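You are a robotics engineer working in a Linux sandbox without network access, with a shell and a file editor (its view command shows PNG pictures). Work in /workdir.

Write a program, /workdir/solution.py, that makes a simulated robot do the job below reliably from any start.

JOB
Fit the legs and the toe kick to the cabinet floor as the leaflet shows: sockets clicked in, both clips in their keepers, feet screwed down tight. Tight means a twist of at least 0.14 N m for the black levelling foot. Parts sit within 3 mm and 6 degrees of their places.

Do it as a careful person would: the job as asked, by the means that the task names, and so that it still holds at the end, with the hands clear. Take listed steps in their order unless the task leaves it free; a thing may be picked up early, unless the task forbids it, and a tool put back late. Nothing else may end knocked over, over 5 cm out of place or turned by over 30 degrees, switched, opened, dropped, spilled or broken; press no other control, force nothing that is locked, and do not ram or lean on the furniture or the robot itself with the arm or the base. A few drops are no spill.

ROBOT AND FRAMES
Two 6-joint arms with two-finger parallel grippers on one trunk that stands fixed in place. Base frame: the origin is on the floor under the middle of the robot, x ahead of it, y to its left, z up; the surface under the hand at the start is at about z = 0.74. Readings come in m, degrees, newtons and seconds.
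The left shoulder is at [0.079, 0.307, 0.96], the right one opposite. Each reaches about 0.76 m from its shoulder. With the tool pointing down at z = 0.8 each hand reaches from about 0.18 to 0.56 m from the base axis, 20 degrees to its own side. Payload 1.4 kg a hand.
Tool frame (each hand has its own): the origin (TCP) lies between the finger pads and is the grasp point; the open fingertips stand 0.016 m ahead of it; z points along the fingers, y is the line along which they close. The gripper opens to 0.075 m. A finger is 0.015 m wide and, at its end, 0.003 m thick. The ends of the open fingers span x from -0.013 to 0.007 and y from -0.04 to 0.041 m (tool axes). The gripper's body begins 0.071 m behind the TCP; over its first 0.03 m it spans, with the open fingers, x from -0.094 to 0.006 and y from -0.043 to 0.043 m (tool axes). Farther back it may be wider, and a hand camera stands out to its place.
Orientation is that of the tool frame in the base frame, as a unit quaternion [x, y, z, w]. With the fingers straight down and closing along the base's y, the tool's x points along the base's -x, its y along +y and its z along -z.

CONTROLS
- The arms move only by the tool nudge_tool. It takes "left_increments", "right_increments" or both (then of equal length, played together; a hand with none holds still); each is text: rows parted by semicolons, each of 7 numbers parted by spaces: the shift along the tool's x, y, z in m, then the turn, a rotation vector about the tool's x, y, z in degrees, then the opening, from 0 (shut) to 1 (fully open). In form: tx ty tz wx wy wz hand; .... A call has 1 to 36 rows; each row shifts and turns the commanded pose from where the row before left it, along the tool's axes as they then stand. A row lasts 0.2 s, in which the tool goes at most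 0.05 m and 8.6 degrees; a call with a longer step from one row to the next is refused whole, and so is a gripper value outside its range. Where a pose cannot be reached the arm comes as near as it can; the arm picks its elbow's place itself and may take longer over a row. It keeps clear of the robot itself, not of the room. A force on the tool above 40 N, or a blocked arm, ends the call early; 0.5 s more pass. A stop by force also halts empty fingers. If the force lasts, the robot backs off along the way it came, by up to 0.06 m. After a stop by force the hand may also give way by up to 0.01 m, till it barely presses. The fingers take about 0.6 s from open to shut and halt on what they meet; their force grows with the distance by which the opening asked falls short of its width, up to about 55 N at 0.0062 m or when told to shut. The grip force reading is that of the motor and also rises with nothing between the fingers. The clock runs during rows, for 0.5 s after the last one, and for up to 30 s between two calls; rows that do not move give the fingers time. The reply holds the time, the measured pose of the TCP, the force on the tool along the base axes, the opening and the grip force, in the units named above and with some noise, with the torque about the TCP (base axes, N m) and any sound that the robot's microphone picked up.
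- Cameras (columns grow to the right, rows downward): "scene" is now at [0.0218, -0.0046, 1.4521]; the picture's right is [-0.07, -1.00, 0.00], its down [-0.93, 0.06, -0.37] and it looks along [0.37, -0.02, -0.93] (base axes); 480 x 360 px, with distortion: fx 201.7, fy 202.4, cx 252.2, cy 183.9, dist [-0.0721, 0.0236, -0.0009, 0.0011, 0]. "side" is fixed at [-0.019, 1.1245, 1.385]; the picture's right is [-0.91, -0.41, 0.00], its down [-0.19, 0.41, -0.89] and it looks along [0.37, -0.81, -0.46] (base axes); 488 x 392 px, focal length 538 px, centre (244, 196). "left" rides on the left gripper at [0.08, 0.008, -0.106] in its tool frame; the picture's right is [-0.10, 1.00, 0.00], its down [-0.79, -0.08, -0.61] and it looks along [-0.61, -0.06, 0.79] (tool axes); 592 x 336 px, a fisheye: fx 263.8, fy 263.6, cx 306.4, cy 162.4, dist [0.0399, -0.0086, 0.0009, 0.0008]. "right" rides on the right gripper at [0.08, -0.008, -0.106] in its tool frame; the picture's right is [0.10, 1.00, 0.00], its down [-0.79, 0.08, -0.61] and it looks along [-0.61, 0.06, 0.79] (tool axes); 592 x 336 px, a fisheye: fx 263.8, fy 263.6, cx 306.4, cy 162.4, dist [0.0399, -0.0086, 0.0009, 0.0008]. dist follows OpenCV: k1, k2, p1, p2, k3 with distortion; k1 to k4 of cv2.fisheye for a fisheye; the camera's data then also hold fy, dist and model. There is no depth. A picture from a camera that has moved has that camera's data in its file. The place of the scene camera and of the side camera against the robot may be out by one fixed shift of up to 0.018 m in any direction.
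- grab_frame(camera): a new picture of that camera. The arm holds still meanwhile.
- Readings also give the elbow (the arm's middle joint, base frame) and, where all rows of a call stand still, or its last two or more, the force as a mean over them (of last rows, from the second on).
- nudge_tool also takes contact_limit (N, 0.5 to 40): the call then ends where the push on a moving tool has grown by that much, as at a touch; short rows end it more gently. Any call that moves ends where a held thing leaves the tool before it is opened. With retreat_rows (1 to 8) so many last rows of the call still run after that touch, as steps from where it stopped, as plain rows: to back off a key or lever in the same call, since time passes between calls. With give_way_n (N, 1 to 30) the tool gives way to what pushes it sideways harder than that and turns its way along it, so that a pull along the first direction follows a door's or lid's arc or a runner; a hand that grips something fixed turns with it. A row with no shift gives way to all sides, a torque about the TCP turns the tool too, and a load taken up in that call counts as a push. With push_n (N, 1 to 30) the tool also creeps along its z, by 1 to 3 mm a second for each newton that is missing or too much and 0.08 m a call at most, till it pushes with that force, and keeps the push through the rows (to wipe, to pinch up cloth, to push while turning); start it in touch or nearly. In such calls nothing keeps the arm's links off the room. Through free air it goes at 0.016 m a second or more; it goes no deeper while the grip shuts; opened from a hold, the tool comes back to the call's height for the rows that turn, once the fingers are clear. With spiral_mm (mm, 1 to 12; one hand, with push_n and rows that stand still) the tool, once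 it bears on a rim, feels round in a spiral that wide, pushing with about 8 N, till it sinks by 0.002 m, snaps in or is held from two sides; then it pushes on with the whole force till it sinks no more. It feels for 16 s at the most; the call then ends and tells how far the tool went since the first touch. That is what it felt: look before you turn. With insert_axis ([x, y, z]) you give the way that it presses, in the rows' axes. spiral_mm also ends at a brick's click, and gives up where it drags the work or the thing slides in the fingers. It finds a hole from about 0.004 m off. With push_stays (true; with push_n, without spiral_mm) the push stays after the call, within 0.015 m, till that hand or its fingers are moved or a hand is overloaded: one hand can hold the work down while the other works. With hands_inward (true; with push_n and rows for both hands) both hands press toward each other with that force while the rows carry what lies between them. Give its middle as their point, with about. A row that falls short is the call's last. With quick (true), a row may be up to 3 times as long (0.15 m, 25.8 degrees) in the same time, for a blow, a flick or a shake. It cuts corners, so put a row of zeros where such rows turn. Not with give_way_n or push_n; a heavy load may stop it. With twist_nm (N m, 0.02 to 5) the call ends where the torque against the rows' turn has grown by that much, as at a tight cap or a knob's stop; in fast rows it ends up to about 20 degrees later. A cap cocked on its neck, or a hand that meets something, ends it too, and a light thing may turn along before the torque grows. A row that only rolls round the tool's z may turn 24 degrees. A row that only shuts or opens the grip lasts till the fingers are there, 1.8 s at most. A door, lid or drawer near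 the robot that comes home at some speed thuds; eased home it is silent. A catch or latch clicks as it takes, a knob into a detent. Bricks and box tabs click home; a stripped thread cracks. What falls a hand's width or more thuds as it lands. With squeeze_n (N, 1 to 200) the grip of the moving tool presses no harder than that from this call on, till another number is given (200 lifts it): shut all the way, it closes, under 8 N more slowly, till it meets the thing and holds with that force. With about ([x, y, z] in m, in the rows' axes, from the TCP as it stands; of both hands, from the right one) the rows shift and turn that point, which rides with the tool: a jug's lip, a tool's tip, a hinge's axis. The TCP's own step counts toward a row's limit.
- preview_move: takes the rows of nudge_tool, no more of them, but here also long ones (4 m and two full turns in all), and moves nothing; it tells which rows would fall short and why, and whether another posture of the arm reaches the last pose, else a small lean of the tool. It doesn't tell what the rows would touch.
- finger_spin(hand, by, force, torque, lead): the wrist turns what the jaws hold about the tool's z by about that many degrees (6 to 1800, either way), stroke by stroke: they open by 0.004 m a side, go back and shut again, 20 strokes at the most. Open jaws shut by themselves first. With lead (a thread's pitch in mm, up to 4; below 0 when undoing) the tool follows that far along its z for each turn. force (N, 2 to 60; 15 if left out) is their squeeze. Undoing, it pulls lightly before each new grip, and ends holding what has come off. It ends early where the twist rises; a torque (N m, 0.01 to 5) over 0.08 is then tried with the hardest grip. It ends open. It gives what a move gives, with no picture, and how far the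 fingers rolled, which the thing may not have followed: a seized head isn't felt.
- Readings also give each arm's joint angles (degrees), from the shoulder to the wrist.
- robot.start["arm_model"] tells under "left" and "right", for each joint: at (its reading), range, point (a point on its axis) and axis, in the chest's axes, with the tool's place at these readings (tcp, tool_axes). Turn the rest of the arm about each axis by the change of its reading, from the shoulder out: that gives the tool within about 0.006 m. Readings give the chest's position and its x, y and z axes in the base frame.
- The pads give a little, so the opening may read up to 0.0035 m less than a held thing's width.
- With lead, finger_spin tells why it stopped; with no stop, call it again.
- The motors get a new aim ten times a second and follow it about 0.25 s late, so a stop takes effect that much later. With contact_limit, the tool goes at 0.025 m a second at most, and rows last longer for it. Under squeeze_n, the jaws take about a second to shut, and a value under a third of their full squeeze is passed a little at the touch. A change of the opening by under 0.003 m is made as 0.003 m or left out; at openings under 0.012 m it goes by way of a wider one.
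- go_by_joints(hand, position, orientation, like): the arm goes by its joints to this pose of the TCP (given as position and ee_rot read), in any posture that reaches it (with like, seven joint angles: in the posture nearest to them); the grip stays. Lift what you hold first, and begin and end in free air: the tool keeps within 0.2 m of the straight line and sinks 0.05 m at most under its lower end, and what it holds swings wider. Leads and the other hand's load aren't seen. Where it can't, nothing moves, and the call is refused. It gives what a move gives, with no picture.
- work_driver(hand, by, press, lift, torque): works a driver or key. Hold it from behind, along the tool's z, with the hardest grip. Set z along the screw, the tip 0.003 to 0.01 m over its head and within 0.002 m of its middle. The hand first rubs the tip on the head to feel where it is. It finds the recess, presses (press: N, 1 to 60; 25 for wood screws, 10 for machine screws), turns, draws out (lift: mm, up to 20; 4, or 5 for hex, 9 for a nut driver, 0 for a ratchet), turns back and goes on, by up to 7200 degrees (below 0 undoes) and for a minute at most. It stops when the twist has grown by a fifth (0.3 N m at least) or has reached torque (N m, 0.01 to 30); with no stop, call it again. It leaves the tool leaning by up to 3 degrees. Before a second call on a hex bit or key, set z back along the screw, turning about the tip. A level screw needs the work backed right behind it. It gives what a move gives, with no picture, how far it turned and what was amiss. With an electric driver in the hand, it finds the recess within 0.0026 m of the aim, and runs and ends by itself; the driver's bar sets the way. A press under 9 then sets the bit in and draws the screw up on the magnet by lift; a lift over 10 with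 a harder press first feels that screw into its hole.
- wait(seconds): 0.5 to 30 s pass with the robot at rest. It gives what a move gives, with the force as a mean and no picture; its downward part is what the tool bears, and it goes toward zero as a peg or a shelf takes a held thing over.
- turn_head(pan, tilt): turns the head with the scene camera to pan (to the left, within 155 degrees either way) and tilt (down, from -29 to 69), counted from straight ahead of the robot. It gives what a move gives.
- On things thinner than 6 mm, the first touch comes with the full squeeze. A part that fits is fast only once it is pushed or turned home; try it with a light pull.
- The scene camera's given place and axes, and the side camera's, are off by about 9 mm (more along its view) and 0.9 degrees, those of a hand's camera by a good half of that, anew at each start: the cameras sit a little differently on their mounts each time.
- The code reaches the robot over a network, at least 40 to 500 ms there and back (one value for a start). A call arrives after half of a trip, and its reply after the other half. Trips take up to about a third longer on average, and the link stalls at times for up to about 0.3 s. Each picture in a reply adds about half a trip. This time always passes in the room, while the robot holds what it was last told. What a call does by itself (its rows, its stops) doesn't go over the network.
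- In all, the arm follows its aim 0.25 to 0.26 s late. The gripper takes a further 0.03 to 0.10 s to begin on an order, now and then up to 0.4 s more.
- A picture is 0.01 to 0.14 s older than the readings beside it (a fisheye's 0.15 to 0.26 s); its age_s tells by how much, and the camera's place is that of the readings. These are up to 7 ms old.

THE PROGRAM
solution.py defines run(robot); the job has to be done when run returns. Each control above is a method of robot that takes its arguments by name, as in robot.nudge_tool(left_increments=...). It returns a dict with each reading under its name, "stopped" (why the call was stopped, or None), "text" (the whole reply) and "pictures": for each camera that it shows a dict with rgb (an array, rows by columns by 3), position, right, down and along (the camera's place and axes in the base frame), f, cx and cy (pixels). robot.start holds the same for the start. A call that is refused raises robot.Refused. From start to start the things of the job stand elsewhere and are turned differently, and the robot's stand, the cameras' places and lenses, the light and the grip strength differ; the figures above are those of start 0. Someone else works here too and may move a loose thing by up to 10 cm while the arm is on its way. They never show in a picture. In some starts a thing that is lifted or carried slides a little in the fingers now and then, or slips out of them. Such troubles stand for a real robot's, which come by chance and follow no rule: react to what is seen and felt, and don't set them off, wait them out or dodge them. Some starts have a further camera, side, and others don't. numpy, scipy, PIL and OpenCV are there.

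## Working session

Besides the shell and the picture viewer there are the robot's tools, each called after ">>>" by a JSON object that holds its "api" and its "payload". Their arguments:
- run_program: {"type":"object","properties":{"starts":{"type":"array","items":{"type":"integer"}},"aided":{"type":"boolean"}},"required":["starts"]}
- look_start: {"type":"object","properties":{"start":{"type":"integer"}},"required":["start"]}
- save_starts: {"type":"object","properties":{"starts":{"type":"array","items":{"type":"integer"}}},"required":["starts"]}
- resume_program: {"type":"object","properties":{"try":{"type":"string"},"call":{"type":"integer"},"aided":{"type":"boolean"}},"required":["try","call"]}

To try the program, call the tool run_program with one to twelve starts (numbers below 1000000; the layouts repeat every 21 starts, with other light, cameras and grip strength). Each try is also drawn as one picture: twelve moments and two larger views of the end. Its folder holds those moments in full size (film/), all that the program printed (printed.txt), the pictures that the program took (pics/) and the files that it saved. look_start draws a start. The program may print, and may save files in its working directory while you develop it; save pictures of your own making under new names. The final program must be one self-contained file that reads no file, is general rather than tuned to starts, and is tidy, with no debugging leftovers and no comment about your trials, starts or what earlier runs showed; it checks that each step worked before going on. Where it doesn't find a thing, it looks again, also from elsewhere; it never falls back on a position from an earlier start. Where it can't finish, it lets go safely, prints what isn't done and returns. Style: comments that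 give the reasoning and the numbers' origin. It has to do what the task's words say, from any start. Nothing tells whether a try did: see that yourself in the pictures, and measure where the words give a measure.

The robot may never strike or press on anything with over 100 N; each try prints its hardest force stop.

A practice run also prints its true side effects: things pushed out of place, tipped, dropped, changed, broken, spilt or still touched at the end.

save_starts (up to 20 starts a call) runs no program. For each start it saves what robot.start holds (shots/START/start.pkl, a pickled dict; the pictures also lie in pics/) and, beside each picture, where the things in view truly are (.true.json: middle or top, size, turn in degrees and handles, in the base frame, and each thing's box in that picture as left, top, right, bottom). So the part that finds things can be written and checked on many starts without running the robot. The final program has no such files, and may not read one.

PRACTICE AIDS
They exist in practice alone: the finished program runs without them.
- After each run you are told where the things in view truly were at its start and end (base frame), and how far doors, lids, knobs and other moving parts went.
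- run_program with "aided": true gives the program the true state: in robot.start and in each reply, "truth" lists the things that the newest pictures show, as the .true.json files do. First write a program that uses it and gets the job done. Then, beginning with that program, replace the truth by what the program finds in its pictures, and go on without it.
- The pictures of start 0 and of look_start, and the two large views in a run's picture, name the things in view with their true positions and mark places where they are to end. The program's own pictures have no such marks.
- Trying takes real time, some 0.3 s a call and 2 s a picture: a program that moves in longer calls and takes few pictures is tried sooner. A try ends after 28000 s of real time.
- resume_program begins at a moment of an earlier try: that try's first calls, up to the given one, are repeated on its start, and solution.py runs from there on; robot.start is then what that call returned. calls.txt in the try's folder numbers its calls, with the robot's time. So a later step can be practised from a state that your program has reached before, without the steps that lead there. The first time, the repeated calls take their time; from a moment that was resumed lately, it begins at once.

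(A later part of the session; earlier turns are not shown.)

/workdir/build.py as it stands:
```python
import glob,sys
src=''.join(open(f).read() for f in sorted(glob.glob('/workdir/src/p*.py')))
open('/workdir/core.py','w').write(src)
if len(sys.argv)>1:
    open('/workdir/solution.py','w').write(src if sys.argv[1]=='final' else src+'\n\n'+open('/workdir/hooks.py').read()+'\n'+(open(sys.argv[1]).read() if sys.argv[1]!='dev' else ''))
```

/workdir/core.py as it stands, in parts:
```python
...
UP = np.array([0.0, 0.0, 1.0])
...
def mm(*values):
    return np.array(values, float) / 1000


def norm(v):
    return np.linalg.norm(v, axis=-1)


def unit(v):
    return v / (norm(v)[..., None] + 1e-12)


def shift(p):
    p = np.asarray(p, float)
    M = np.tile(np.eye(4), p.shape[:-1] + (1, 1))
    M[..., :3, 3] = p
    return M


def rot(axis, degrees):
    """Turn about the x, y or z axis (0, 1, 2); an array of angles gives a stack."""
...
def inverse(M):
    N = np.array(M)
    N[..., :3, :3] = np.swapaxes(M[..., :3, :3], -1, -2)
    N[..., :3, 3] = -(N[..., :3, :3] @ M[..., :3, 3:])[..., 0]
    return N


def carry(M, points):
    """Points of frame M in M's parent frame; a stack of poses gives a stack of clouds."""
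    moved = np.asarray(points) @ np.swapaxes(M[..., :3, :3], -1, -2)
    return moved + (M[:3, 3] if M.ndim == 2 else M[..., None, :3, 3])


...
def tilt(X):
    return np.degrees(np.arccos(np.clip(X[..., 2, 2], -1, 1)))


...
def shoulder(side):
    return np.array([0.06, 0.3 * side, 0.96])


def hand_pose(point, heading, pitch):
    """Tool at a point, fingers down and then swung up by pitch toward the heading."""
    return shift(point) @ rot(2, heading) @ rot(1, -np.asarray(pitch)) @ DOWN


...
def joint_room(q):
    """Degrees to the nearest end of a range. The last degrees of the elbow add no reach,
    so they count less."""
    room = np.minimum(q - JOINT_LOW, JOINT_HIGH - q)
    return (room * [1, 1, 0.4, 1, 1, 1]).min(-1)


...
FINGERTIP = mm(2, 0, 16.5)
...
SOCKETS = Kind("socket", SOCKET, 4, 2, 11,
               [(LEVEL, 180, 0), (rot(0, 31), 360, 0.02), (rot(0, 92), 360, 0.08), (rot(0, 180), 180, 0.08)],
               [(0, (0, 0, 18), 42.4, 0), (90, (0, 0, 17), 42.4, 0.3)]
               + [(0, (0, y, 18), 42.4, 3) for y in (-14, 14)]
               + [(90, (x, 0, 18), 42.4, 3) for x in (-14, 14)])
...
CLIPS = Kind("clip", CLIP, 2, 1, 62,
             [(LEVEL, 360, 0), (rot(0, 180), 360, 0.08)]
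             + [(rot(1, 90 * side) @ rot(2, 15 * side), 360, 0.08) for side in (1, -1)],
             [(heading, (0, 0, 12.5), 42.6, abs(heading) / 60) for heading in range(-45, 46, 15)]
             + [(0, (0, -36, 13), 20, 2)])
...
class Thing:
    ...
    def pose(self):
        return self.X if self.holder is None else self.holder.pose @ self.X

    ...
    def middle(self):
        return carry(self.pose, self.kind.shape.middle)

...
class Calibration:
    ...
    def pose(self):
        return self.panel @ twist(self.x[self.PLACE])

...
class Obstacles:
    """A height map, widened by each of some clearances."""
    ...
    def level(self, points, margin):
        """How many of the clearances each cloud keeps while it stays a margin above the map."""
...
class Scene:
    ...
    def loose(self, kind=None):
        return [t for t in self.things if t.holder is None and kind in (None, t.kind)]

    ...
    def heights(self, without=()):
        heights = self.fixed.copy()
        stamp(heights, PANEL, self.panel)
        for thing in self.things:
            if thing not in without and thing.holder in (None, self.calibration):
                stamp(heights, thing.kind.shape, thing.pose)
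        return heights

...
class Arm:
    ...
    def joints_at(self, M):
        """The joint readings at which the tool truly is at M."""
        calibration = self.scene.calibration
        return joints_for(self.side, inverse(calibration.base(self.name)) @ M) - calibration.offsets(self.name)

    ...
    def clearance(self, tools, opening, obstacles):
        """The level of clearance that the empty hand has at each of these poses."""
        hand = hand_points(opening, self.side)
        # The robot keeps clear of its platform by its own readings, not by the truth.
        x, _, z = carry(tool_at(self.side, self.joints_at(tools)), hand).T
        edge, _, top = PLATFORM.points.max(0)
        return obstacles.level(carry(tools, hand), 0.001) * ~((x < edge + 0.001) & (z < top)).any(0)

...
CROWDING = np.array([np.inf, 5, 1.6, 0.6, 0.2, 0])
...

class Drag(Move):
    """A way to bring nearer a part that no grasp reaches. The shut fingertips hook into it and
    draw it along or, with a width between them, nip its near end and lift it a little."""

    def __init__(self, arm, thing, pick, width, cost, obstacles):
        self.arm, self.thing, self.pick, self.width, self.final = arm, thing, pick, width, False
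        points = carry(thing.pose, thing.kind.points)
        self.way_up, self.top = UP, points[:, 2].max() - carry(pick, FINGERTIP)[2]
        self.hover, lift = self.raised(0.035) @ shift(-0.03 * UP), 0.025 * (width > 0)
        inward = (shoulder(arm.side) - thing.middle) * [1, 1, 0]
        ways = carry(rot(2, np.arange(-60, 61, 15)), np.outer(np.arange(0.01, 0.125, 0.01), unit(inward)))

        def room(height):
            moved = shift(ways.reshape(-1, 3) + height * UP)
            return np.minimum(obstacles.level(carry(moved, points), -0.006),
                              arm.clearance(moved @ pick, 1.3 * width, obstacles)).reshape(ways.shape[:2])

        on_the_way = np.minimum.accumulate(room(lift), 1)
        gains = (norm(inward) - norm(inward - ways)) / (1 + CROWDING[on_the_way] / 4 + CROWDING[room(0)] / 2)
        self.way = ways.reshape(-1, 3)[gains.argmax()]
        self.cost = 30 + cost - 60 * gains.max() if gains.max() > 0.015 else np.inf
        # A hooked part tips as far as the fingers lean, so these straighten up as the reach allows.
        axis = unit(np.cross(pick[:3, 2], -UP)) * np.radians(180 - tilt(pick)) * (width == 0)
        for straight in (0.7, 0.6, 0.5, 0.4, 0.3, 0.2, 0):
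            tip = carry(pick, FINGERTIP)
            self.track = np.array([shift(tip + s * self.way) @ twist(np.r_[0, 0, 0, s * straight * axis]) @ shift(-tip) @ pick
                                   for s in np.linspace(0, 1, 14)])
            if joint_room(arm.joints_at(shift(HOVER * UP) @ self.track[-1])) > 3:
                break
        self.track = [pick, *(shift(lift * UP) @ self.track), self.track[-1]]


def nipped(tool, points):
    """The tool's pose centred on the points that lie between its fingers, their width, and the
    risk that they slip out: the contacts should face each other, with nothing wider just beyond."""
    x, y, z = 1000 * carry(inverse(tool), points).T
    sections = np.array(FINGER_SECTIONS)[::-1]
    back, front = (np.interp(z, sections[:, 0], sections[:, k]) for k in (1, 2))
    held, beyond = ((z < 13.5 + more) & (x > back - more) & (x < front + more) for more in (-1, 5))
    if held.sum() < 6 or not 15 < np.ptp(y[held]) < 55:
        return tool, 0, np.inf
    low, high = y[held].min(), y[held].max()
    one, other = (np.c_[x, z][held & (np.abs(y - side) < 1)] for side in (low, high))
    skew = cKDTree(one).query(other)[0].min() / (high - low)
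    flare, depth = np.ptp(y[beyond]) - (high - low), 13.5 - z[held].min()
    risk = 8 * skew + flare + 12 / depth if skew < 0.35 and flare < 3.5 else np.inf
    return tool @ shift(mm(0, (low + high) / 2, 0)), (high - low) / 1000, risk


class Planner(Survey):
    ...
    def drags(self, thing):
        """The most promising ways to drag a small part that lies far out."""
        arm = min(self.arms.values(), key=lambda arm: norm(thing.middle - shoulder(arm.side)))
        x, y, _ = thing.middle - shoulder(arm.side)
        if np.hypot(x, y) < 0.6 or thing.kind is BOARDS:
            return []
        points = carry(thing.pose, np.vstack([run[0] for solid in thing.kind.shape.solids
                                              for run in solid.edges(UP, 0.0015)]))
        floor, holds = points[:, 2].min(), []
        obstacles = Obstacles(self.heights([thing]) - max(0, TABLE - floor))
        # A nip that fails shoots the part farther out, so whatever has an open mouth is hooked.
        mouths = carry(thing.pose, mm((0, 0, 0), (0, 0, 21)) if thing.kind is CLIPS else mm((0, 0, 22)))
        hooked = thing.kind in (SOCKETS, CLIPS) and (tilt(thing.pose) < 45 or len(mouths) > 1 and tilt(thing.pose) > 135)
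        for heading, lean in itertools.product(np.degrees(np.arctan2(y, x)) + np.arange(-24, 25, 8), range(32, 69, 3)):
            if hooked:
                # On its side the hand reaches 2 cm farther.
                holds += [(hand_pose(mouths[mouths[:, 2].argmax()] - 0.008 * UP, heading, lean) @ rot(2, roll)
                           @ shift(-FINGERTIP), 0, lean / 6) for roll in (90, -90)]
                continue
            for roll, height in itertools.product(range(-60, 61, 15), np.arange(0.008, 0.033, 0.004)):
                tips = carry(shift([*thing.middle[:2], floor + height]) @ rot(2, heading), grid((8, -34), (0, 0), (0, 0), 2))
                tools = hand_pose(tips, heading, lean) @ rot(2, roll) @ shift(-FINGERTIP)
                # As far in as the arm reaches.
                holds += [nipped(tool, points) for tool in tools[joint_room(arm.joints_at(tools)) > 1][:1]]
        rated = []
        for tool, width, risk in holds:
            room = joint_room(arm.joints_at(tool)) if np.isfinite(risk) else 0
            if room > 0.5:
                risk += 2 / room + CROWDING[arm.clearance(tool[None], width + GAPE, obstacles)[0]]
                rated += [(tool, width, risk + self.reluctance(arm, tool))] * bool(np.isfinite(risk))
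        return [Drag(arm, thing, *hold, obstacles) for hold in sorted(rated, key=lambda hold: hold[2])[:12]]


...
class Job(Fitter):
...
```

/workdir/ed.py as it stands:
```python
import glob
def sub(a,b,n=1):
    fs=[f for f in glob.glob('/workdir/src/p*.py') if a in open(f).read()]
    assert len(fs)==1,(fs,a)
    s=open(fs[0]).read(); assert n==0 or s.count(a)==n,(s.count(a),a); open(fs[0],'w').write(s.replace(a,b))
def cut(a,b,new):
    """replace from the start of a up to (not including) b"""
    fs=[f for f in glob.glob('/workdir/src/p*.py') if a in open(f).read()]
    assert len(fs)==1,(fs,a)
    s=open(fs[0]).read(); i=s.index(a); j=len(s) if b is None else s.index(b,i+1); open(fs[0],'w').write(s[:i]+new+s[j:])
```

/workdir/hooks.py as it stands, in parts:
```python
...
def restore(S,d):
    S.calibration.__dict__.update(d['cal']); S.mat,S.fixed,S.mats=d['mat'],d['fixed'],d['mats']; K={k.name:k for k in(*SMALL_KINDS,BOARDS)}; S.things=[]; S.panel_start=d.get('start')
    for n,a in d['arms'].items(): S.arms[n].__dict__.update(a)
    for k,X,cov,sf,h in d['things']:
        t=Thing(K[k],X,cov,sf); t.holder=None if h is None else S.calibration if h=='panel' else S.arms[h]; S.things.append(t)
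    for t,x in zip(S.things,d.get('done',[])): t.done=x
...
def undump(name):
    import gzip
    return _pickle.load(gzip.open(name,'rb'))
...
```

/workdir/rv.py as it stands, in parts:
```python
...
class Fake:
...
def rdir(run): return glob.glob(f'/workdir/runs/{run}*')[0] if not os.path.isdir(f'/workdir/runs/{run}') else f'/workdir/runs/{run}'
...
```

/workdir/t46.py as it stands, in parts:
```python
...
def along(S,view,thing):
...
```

View /workdir/tmp/a.png

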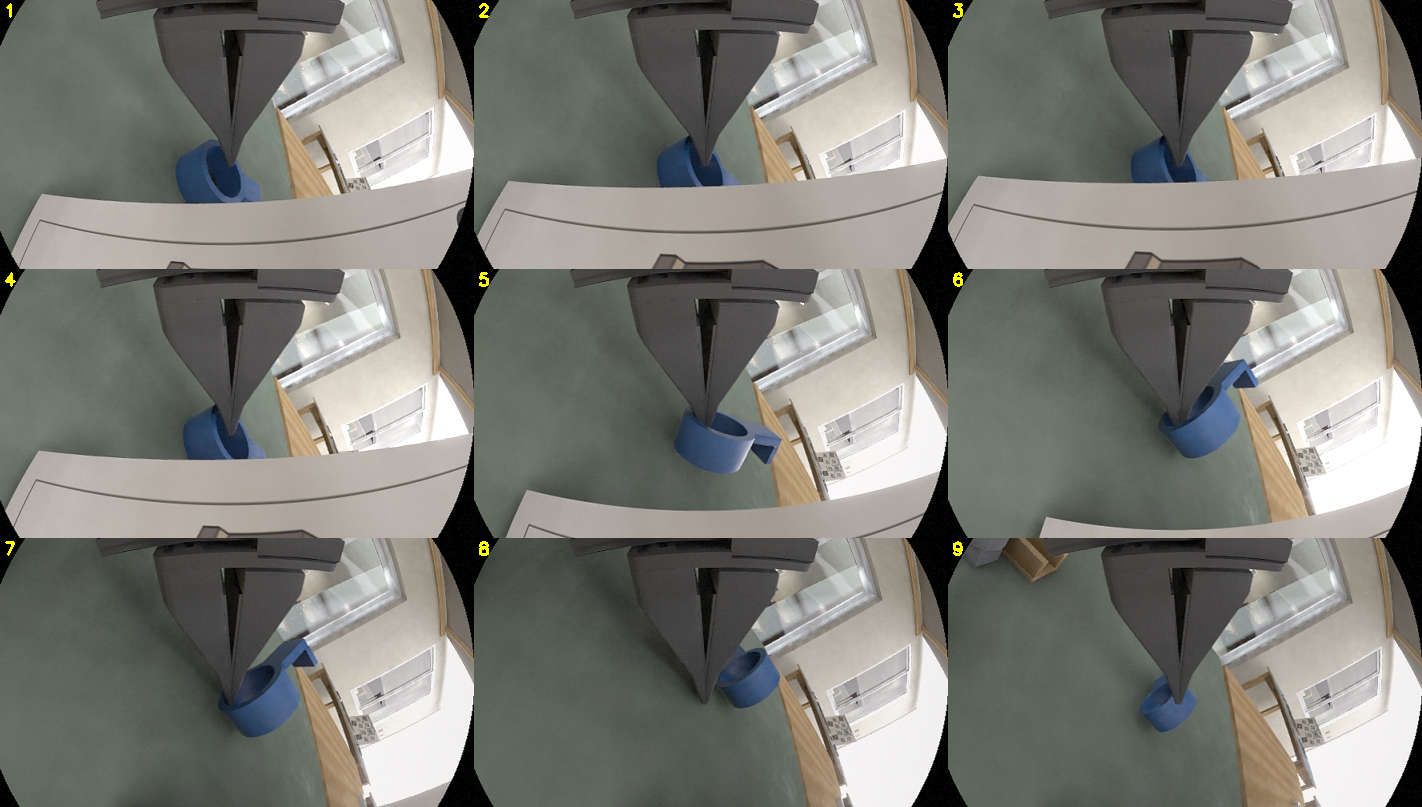

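```bash
cd /workdir; cat > ed12.py <<'EOF'
from ed import *
cut("class Drag(Move):","def nipped(",'''class Drag(Move):
    """A way to bring nearer a part that no grasp reaches. The fingertips nip its near end or its
    near wall and lift it a little or, with no width between them, hook into it and draw it along."""

    def __init__(self, arm, thing, pick, width, cost, obstacles):
        self.arm, self.thing, self.pick, self.width, self.final = arm, thing, pick, width, False
        points, tip = carry(thing.pose, thing.kind.points), carry(pick, FINGERTIP)
        self.way_up = -pick[:3, 2] / -pick[2, 2] if 0 < width < 0.01 else UP
        self.top, lift = points[:, 2].max() - tip[2], 0.025 * (width > 0)
        self.hover = shift(0.035 * UP) @ pick @ shift(-0.03 * UP)
        inward = (shoulder(arm.side) - tip) * [1, 1, 0]
        ways = carry(rot(2, np.arange(-60, 61, 15)), np.outer(np.arange(0.01, 0.145, 0.01), unit(inward)))
        gains = norm(inward) - norm(inward - ways)
        # A part that is taken by a wall tips as far as the fingers lean. So these straighten up
        # as the reach allows, which is by 0.3 degrees a millimetre.
        swing = rot(2, np.degrees(np.arctan2(pick[1, 2], pick[0, 2])))
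        swing = swing @ rot(1, np.minimum(300 * gains, 180 - tilt(pick)) * (width < 0.01)) @ inverse(swing)
        tools = shift(tip + ways) @ swing @ shift(-tip) @ pick

        def room(height):
            part = obstacles.level(carry(shift(ways.reshape(-1, 3) + height * UP), points), -0.006)
            hand = arm.clearance(shift(height * UP) @ tools.reshape(-1, 4, 4), 1.3 * width, obstacles)
            return np.minimum(part, hand).reshape(gains.shape)

        gains /= 1 + CROWDING[np.minimum.accumulate(room(lift), 1)] / 4 + CROWDING[room(0)] / 2
        i, k = np.unravel_index(gains.argmax(), gains.shape)
        self.way, self.track = ways[i, k], [pick, *(shift(lift * UP) @ [pick, *tools[i, :k + 1]]), tools[i, k]]
        self.cost = 30 + cost - 60 * gains.max() if gains.max() > 0.015 else np.inf


''')
cut("        # A nip that fails shoots","            for roll, height in itertools",'''        for heading, lean in itertools.product(np.degrees(np.arctan2(y, x)) + np.arange(-24, 25, 8), range(32, 69, 3)):
            # A nip that fails shoots the part farther out, so a wall is the better hold. A hook
            # would overturn the light clip. On its side the hand reaches 2 cm farther.
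            on_side = hand_pose(0 * UP, heading, lean) @ rot(2, [90, -90]) @ shift(-FINGERTIP)
            if thing.kind is SOCKETS and tilt(thing.pose) < 45:
                holds += [(shift(carry(thing.pose, mm(0, 0, 22)) - 0.008 * UP) @ M, 0, lean / 6) for M in on_side]
                continue
            if thing.kind is CLIPS and abs(thing.pose[2, 2]) > 0.9:
                rim = carry(shift([*thing.pose[:2, 3], floor]) @ rot(2, heading), mm(-19, 0, 20))
                holds += [(shift(rim) @ M @ shift(mm(0, 0, 10)), 0.006, lean / 6) for M in on_side]
                continue
''')
EOF
python3 ed12.py; python3 build.py; python3 lint.py 130
cat > t56.py <<'EOF'
from rv import *
import rv,time; rv.log=lambda *a:None
for run in ('042_start56','042_start77','042_start98'):
  for kind in (CLIPS,SOCKETS):
    S=Job(Fake()); restore(S,undump(rdir(run)+'/survey.gz'))
    thing=max(S.loose(kind),key=lambda t:t.middle[0])
    t0=time.time(); ds=sorted(S.drags(thing),key=lambda d:d.cost); print(run,kind.name,'%.1fs'%(time.time()-t0))
    for d in ds[:2]:
        q=d.arm.joints_at(d.pick); O=Obstacles(S.heights([thing]))
        print('   c%.1f w%.0f lean%.0f->%.0f'%(d.cost,d.width*1000,180-tilt(d.pick),180-tilt(d.track[-1])),q,d.way*1000,'hover room %.1f'%joint_room(d.arm.joints_at(d.hover)),joint_room(d.arm.joints_at(np.array(d.track))).round(), [d.arm.clearance(d.pick[None],w,O)[0] for w in (0.02,0.027,0.034)])
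EOF
python3 t56.py
```

```text
unbound []
unused []
no such attr []
long [] lines 2663
042_start56 clip 0.1s
   c35.5 w6 lean50->15 [ 8.2 88.8 26.5 14.7  2.9 93.8] [-127.2   58.5    0. ] hover room 11.1 [ 1.  2.  3.  3.  3.  3.  2.  1. -1. -4. -5. -5. -6. -6. -7. -7. -7.] [np.int64(0), np.int64(0), np.int64(0)]
   c35.9 w6 lean53->31 [ 8.2 85.2 36.5  5.4  3.1 93.6] [-84.7  70.2   0. ] hover room 13.4 [5. 6. 7. 7. 7. 7. 7. 7. 6. 6. 5. 4. 4. 4.] [np.int64(0), np.int64(0), np.int64(0)]
042_start56 socket 0.1s
   c35.7 w0 lean53->32 [10.9 85.2 33.1 11.2 11.6 95.1] [-68.8 -12.9   0. ] hover room 12.2 [4. 4. 5. 6. 6. 6. 6. 6. 6. 6.] [np.int64(5), np.int64(5), np.int64(5)]
   c35.7 w0 lean53->32 [  10.1   85.2   33.1   11.2  -13.2 -104. ] [-68.8 -12.9   0. ] hover room 12.2 [4. 4. 5. 6. 6. 6. 6. 6. 6. 6.] [np.int64(5), np.int64(5), np.int64(5)]
042_start77 clip 0.1s
   c35.9 w6 lean50->17 [ 8.2 84.6 34.2 11.1  4.  94.2] [-118.    54.6    0. ] hover room 12.4 [ 4.  5.  5.  6.  6.  5.  5.  4.  3.  2.  0. -4. -5. -5. -6. -5.] [np.int64(3), np.int64(0), np.int64(0)]
   c35.9 w6 lean56->29 [ 12.4  89.4  28.9   6.4 -12.4  82.3] [-107.9   89.2    0. ] hover room 12.2 [ 2.  4.  4.  5.  5.  5.  5.  4.  4.  3.  3.  2.  0. -2. -4. -5. -4.] [np.int64(5), np.int64(0), np.int64(0)]
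042_start77 socket 0.1s
   c35.2 w0 lean53->32 [11.  85.5 32.3 11.3 11.6 94.8] [-68.9 -12.6   0. ] hover room 12.0 [3. 3. 5. 6. 6. 6. 6. 6. 5. 5.] [np.int64(5), np.int64(5), np.int64(5)]
   c35.2 w0 lean53->32 [  10.2   85.5   32.2   11.5  -13.3 -104.3] [-68.9 -12.6   0. ] hover room 12.0 [3. 3. 5. 5. 6. 6. 6. 6. 5. 5.] [np.int64(5), np.int64(5), np.int64(5)]
042_start98 clip 0.1s
   c35.2 w6 lean50->17 [ 8.  86.7 30.5 12.6  3.6 93.9] [-118.1   54.4    0. ] hover room 11.8 [ 3.  4.  4.  4.  4.  4.  4.  3.  2. -0. -4. -5. -5. -6. -6. -6.] [np.int64(0), np.int64(0), np.int64(0)]
   c36.2 w6 lean53->33 [10.1 87.4 31.4  8.1 -4.3 87.6] [-77.   63.8   0. ] hover room 12.4 [3. 4. 5. 5. 5. 5. 5. 4. 4. 3. 2. 1. 1.] [np.int64(0), np.int64(0), np.int64(0)]
042_start98 socket 0.1s
   c35.6 w0 lean53->32 [10.8 84.4 34.5 10.1 11.8 95.3] [-68.8 -13.1   0. ] hover room 12.5 [4. 4. 5. 6. 7. 7. 7. 7. 6. 6.] [np.int64(5), np.int64(5), np.int64(5)]
   c35.6 w0 lean53->32 [  10.    84.5   34.5   10.1  -13.  -103.8] [-68.8 -13.1   0. ] hover room 12.5 [4. 4. 5. 6. 7. 7. 7. 6. 6. 6.] [np.int64(5), np.int64(5), np.int64(5)]
```

```bash
cd /workdir; ls; wc -l src/*; cat build.py; cat e9.py
```

```text
__pycache__
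b1.py
b2.py
b3.py
b4.py
b5.py
build.py
c1.py
c2.py
c3.py
cam.py
core.py
d1.py
d2.py
dev.py
e1.py
e2.py
e3.py
e4.py
e5.py
e6.py
e7.py
e8.py
e9.py
ed.py
ed1.py
ed10.py
ed11.py
ed12.py
ed2.py
ed3.py
ed4.py
ed5.py
ed6.py
ed7.py
ed8.py
ed9.py
fs.py
g.sh
hooks.py
kin.py
lg.sh
lint.py
mont.py
mv.py
pics
rect.py
rs.py
rs2.py
runs
rv.py
sf.py
shapefit.py
shapes.py
sheet.py
shots
solution.py
src
src_031
src_038
src_040
src_v1
start0
survey.gz
t1.py
t10.py
t11.py
t12.py
t13.py
t14.py
t2.py
t20.py
t21.py
t22.py
t23.py
t24.py
t25.py
t3.py
t30.py
t31.py
t32.py
t33.py
t34.py
t35.py
t36.py
t37.py
t38.py
t39.py
t4.py
t40.py
t41.py
t42.py
t43.py
t44.py
t45.py
t46.py
t47.py
t48.py
t49.py
t5.py
t50.py
t51.py
t52.py
t53.py
t54.py
t55.py
t56.py
t6.py
t7.py
t8.py
t9.py
tmp
tp.py
u1.py
u2.py
u3.py
u4.py
up.py
ut.py
vis.py
z.py
zc.py
   194 src/p1_geometry.py
   189 src/p2_shapes.py
   336 src/p3_vision.py
   149 src/p4_kinds.py
   523 src/p5_world.py
   227 src/p6_arm.py
   108 src/p7_survey.py
   277 src/p8_plan.py
   660 src/p9_job.py
  2663 total
import glob,sys
src=''.join(open(f).read() for f in sorted(glob.glob('/workdir/src/p*.py')))
open('/workdir/core.py','w').write(src)
if len(sys.argv)>1:
    open('/workdir/solution.py','w').write(src if sys.argv[1]=='final' else src+'\n\n'+open('/workdir/hooks.py').read()+'\n'+(open(sys.argv[1]).read() if sys.argv[1]!='dev' else ''))
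@guarded
def run(robot):
    S=resumed(robot,'042_start98',66); clip=max(S.loose(CLIPS),key=lambda t:t.middle[0]); drag=S.plan_aside(clip); arm=drag.arm
    def pic(tag):
        S.picture(arm.name); u=min(Dev.truth,key=lambda u:norm(u['centre']-clip.middle)); log('>>',tag,Dev.pics,(carry(arm.pose,FINGERTIP)-clip.pose[:3,3])*1000,arm.force,u['name'],u['centre'],u['yaw'],u['tilt'])
    arm.send([], 0, rest=2)
    arm.settle(drag.raised(drag.top + 0.006), FINGERTIP, 0.0015, 2, tries=4)
    arm.anchor(drag.raised(drag.top + 0.006)); pic('above')
    arm.work(FINGERTIP,[(drag.pick,0*UP)],rest=2); pic('in')
    for k in (0,3,6,9,12,15):
        arm.work(FINGERTIP,[(p,-1.5*UP) for p in drag.track[max(k-2,0):k+1]],rest=2); pic(k)
    S.withdraw(arm); pic('up')
```

```bash
cd /workdir; cat src/p8_plan.py
```

```text
# ---------------------------------------------------------------------------------- planning

HOVER = 0.05
# By how much the fingers stand wider than the part as they come and go.
GAPE = 0.014
# The cost of keeping none, one, ... all of the clearances from the things around.
CROWDING = np.array([np.inf, 5, 1.6, 0.6, 0.2, 0])
# What has to be free around a panel that is moved.
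PANEL_ROOM = Shape([box((-200, 200), (-135, 135), (0, 99), BLACK)], DARK)


class Access:
    """For a part at a pose: what each grasp (columns) costs each arm (rows), and its tool pose."""

    def __init__(self, arms, kind, pose, obstacles, lift=HOVER, bias=Arm.shyness):
        self.pose, self.widths = pose, kind.widths
        tools = pose @ kind.alike[:, None] @ kind.grasps
        lean = 180 - tilt(tools)
        costs = np.full((len(arms),) + lean.shape, np.inf)
        for cost, arm in zip(costs, arms):
            near = np.nonzero(lean < 62)
            q = arm.joints_at(tools[near])
            room = np.minimum(joint_room(q), joint_room(arm.joints_at(shift(lift * UP) @ tools[near])))
            # The wrist is soft, so a leaning tool presses badly; at the end of a range it
            # cannot correct its place.
            value = (lean[near] / 30) ** 2 + 6 / np.maximum(room, 1) + (q[:, 5] / 200) ** 2
            for width in np.unique(kind.widths):
                k = np.flatnonzero((room > 2) & (kind.widths[near[1]] == width))
                chosen = near[0][k], near[1][k]
                cost[chosen] = value[k] + CROWDING[arm.clearance(tools[chosen], width + GAPE, obstacles)]
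            cost += bias(arm, tools)
        self.costs = costs.min(1)
        self.tools = tools[costs.argmin(1), np.arange(len(kind.grasps))]


class Move:
    """One pick and place: the tool's poses at both ends, and where the part is to be."""

    def __init__(self, arms, thing, start, target, costs):
        self.index = np.unravel_index(costs.argmin(), costs.shape)
        self.thing, self.arm, self.cost = thing, arms[self.index[0]], costs[self.index]
        self.pick, self.place, self.target = start.tools[self.index], target.tools[self.index], target.pose
        self.width, self.final = start.widths[self.index[1]], False
        # Fingers that go down beside the board come along their own line, to keep clear of it.
        self.way_up = -self.pick[:3, 2] / -self.pick[2, 2] if thing.kind is BOARDS else UP
        self.top = carry(start.pose, thing.kind.points)[:, 2].max() - carry(self.pick, FINGER_POINTS)[:, 2].min()
        self.hover = self.raised(max(HOVER, self.top + 0.02))

    def raised(self, height):
        return shift(height * self.way_up) @ self.pick


class Drag(Move):
    """A way to bring nearer a part that no grasp reaches. The fingertips nip its near end or its
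    near wall and lift it a little or, with no width between them, hook into it and draw it along."""

    def __init__(self, arm, thing, pick, width, cost, obstacles):
        self.arm, self.thing, self.pick, self.width, self.final = arm, thing, pick, width, False
        points, tip = carry(thing.pose, thing.kind.points), carry(pick, FINGERTIP)
        self.way_up = -pick[:3, 2] / -pick[2, 2] if 0 < width < 0.01 else UP
        self.top, lift = points[:, 2].max() - tip[2], 0.025 * (width > 0)
        self.hover = shift(0.035 * UP) @ pick @ shift(-0.03 * UP)
        inward = (shoulder(arm.side) - tip) * [1, 1, 0]
        ways = carry(rot(2, np.arange(-60, 61, 15)), np.outer(np.arange(0.01, 0.145, 0.01), unit(inward)))
        gains = norm(inward) - norm(inward - ways)
        # A part that is taken by a wall tips as far as the fingers lean. So these straighten up
        # as the reach allows, which is by 0.3 degrees a millimetre.
        swing = rot(2, np.degrees(np.arctan2(pick[1, 2], pick[0, 2])))
        swing = swing @ rot(1, np.minimum(300 * gains, 180 - tilt(pick)) * (width < 0.01)) @ inverse(swing)
        tools = shift(tip + ways) @ swing @ shift(-tip) @ pick

        def room(height):
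            part = obstacles.level(carry(shift(ways.reshape(-1, 3) + height * UP), points), -0.006)
            hand = arm.clearance(shift(height * UP) @ tools.reshape(-1, 4, 4), 1.3 * width, obstacles)
            return np.minimum(part, hand).reshape(gains.shape)

        gains /= 1 + CROWDING[np.minimum.accumulate(room(lift), 1)] / 4 + CROWDING[room(0)] / 2
        i, k = np.unravel_index(gains.argmax(), gains.shape)
        self.way, self.track = ways[i, k], [pick, *(shift(lift * UP) @ [pick, *tools[i, :k + 1]]), tools[i, k]]
        self.cost = 30 + cost - 60 * gains.max() if gains.max() > 0.015 else np.inf


def nipped(tool, points):
    """The tool's pose centred on the points that lie between its fingers, their width, and the
    risk that they slip out: the contacts should face each other, with nothing wider just beyond."""
    x, y, z = 1000 * carry(inverse(tool), points).T
    sections = np.array(FINGER_SECTIONS)[::-1]
    back, front = (np.interp(z, sections[:, 0], sections[:, k]) for k in (1, 2))
    held, beyond = ((z < 13.5 + more) & (x > back - more) & (x < front + more) for more in (-1, 5))
    if held.sum() < 6 or not 15 < np.ptp(y[held]) < 55:
        return tool, 0, np.inf
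    low, high = y[held].min(), y[held].max()
    one, other = (np.c_[x, z][held & (np.abs(y - side) < 1)] for side in (low, high))
    skew = cKDTree(one).query(other)[0].min() / (high - low)
    flare, depth = np.ptp(y[beyond]) - (high - low), 13.5 - z[held].min()
    risk = 8 * skew + flare + 12 / depth if skew < 0.35 and flare < 3.5 else np.inf
    return tool @ shift(mm(0, (low + high) / 2, 0)), (high - low) / 1000, risk


class Planner(Survey):
    # Poses through which the panel is about to be moved.
    panel_track = ()
    # The move that is being prepared, and what it costs to give it up.
    intent = None

    def seats(self, kind):
        """Poses of the fitted parts in the panel's frame."""
        if kind is BOARDS:
            return [shift(mm(0, -99.8, 0))]
        height = {SOCKETS: 0, LEGS: 6, CLIPS: 22, FEET: 84 - 14.6}[kind]
        return [shift(mm(x, y, height)) for x, y in SOCKET_PLACES[-kind.count:]]

    def spots(self, thing, heights):
        """Free, level places where a part can be put down to be taken in another way."""
        kind, found = thing.kind, []
        floor = np.where(self.mat, heights, 9).astype(np.float32)
        for seat in self.seats(SOCKETS):
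            stamp(floor, Shape([box((-50, 50), (-40, 40), (0, 99), BLACK)], DARK), self.panel @ seat)
        stamp(floor, BOARD, self.panel @ self.seats(BOARDS)[0])
        for pose in self.panel_track:
            stamp(floor, PANEL_ROOM, pose)
        points = grid((200, 640), (-480, 480), (0, 0), 20)
        for R in rot(2, np.arange(0, 360 / len(kind.alike), 15 if kind is BOARDS else 45)):
            R, taken = R @ kind.rests[0][0], []
            outline = carry(R, kind.points)[::3]
            around = np.vstack([outline + step for step in grid((-14, 14), (-14, 14), (0, 0), 14)])
            under = floor[cells(points[:, None] + around)]
            # The middle of the table first, as both hands reach it.
            for k in sorted(np.flatnonzero(np.ptp(under, axis=1) < 0.002),
                            key=lambda k: norm(points[k] - [0.38, 0, 0])):
                if under[k].max() < self.support(points[k]) + 0.002 and len(taken) < 14 \
                        and all(norm(points[k] - p) > 0.085 for p in taken):
                    taken.append(points[k])
                    found.append(shift(points[k] + self.support(points[k]) * UP) @ R)
        return found

    def heights_when_fitted(self, thing):
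        """The heights around a loose part by the time at which it will be wanted."""
        heights = self.heights([thing])
        for kind in LEAFLET_ORDER[:LEAFLET_ORDER.index(thing.kind) + 1]:
            for seat in self.seats(kind) if kind is not BOARDS or thing.kind is not BOARDS else ():
                stamp(heights, kind.shape, self.panel @ seat)
        return heights

    def access(self, thing, heights=None):
        """The grasps of a loose part where it lies."""
        heights = self.heights([thing]) if heights is None else heights
        # A part that is measured as sunk into the table shows that the table is that much lower.
        sunk = max(0, TABLE - carry(thing.pose, thing.kind.points)[:, 2].min())
        return Access(self.arms.values(), thing.kind, thing.pose, Obstacles(heights - sunk), bias=self.reluctance)

    def reluctance(self, arm, tools):
        """A hand on its way to a part keeps to its plan unless another is far better."""
        if self.intent is None:
            return arm.shyness(tools)
        move, loyalty = self.intent
        change = 10 * norm((tools - move.pick)[..., :3, 3]) + norm((tools - move.pick)[..., :3, :3]).max(-1)
        return arm.shyness(tools) + loyalty * np.minimum(change + (arm is not move.arm), 1)

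    def plan_aside(self, thing):
        """The cheapest move of a part, loose or held, to some free spot near it."""
        arm, heights = thing.holder, self.heights([thing])
        arms = [arm] if arm else list(self.arms.values())
        kind = thing.kind.held_as(thing.X, arm.load_width) if arm else thing.kind
        start, obstacles, moves = None if arm else self.access(thing), Obstacles(self.heights_when_fitted(thing)), []
        # The long board may have no other room than that from which it was taken.
        for X in self.spots(thing, heights) + ([arm.load_from] if arm and thing.kind is BOARDS else []):
            stage = Access(arms, kind, X, obstacles)
            effort = 5 * norm(X[:3, 3] - thing.middle) + (norm(stage.tools - arm.pose).max(-1) if arm else start.costs)
            moves.append(Move(arms, thing, start or stage, stage, stage.costs + kind.costs + effort))
        return self.cheapest(moves, [] if arm else [thing], f"there is no way to put the {kind.name} aside")

    def lies_on(self, thing, kind, seat):
        """Whether a thing lies on a part's seat (base frame) or within a finger's breadth of it."""
        points = carry(thing.pose, thing.kind.points)
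        points = points[points[:, 2] > self.panel[2, 3] + 0.005]
        return cKDTree(carry(seat, kind.points)[:, :2]).query(points[:, :2])[0].min(initial=1) < 0.015

    def goal(self, kind, seat, heights):
        """The grasps at a seat, and what each costs for the fitting itself."""
        goal = Access(self.arms.values(), kind, seat, Obstacles(heights), kind.stroke + 0.025)
        # Beyond 30 degrees of lean the wrist gives way so much under a push that parts jam.
        return goal, (2 * goal.costs + np.maximum(150 - tilt(goal.tools), 0) / 2 + kind.blindness
                      + np.where(kind.costs > 1, np.inf, kind.costs))

    def panel_way(self):
        """The shift of the panel, if any is needed, that brings the toe kick's place within reach."""
        def cost(nearer):
            return self.goal(BOARDS, shift([-nearer, 0, 0]) @ self.panel @ self.seats(BOARDS)[0], self.fixed)[1].min()

        def rubbing(way):
            track = carry(shift(np.outer((0.3, 0.6, 1), way)) @ self.panel, grid((-195, 195), (-120, 120), (0, 0), 5))
            return (self.fixed[cells(track)] > TABLE + 0.005).sum() + 500 * abs(way[1])

        if cost(0) < 6:
            return None
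        nearer = next((d for d in np.arange(0.02, 0.15, 0.01) if cost(d) < 3.5), 0.15)
        return min((np.array([-nearer, y, 0]) for y in np.arange(-0.03, 0.031, 0.005)), key=rubbing)

    def plan(self, kind, seat):
        """The first move of the cheapest way to bring one of the loose parts to its seat."""
        arms = list(self.arms.values())
        # A part of this kind that lies on the seat has to be the one, or it would be in the way.
        things = [thing for thing in self.loose(kind) if self.lies_on(thing, kind, seat)] or self.loose(kind)
        if not things:
            raise Trouble(f"no {kind.name} is to be found")
        goal, to_go = self.goal(kind, seat, self.heights(things if len(things) == 1 else ()))
        if not np.isfinite(to_go).any():
            raise Trouble(f"no hand reaches the seat of the {kind.name}")
        starts, moves = {}, []
        for thing in things:
            start = starts[thing] = self.access(thing)
            moves.append(Move(arms, thing, start, goal, start.costs + to_go))
            moves[-1].final = True
        if moves and min(move.cost for move in moves) < to_go.min() + 5:
            return min(moves, key=lambda move: move.cost)

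        # Putting a part down on the way costs 4; twice is the most that is planned for.
        for thing, start in starts.items():
            if not np.isfinite(start.costs).any():
                continue
            heights = self.heights([thing])
            obstacles = Obstacles(heights)
            stages = [Access(arms, kind, X, obstacles) for X in self.spots(thing, heights)]
            onward = to_go
            for _ in range(2):
                values = [stage.costs + kind.costs + 4 + (stage.costs + onward).min() for stage in stages]
                onward = np.min([to_go, *values], 0)
            moves += [Move(arms, thing, start, stage, start.costs + value) for stage, value in zip(stages, values)]
            if min(move.cost for move in moves) < to_go.min() + 10:
                break
        return self.cheapest(moves, things, f"no {kind.name} can be taken")

    def cheapest(self, moves, things, complaint):
        """The cheapest of the moves or, if none can be made, of the ways to drag one of the things."""
        best = min(moves, key=lambda move: move.cost, default=None)
        if best is None or np.isinf(best.cost):
            best = min((d for thing in things for d in self.drags(thing)), key=lambda d: d.cost, default=None)
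        if best is None or np.isinf(best.cost):
            raise Trouble(complaint)
        return best

    def drags(self, thing):
        """The most promising ways to drag a small part that lies far out."""
        arm = min(self.arms.values(), key=lambda arm: norm(thing.middle - shoulder(arm.side)))
        x, y, _ = thing.middle - shoulder(arm.side)
        if np.hypot(x, y) < 0.6 or thing.kind is BOARDS:
            return []
        points = carry(thing.pose, np.vstack([run[0] for solid in thing.kind.shape.solids
                                              for run in solid.edges(UP, 0.0015)]))
        floor, holds = points[:, 2].min(), []
        obstacles = Obstacles(self.heights([thing]) - max(0, TABLE - floor))
        for heading, lean in itertools.product(np.degrees(np.arctan2(y, x)) + np.arange(-24, 25, 8), range(32, 69, 3)):
            # A nip that fails shoots the part farther out, so a wall is the better hold. A hook
            # would overturn the light clip. On its side the hand reaches 2 cm farther.
            on_side = hand_pose(0 * UP, heading, lean) @ rot(2, [90, -90]) @ shift(-FINGERTIP)
            if thing.kind is SOCKETS and tilt(thing.pose) < 45:
                holds += [(shift(carry(thing.pose, mm(0, 0, 22)) - 0.008 * UP) @ M, 0, lean / 6) for M in on_side]
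                continue
            if thing.kind is CLIPS and abs(thing.pose[2, 2]) > 0.9:
                rim = carry(shift([*thing.pose[:2, 3], floor]) @ rot(2, heading), mm(-19, 0, 20))
                holds += [(shift(rim) @ M @ shift(mm(0, 0, 10)), 0.006, lean / 6) for M in on_side]
                continue
            for roll, height in itertools.product(range(-60, 61, 15), np.arange(0.008, 0.033, 0.004)):
                tips = carry(shift([*thing.middle[:2], floor + height]) @ rot(2, heading), grid((8, -34), (0, 0), (0, 0), 2))
                tools = hand_pose(tips, heading, lean) @ rot(2, roll) @ shift(-FINGERTIP)
                # As far in as the arm reaches.
                holds += [nipped(tool, points) for tool in tools[joint_room(arm.joints_at(tools)) > 1][:1]]
        rated = []
        for tool, width, risk in holds:
            room = joint_room(arm.joints_at(tool)) if np.isfinite(risk) else 0
            if room > 0.5:
                risk += 2 / room + CROWDING[arm.clearance(tool[None], width + GAPE, obstacles)[0]]
                rated += [(tool, width, risk + self.reluctance(arm, tool))] * bool(np.isfinite(risk))
        return [Drag(arm, thing, *hold, obstacles) for hold in sorted(rated, key=lambda hold: hold[2])[:12]]
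```

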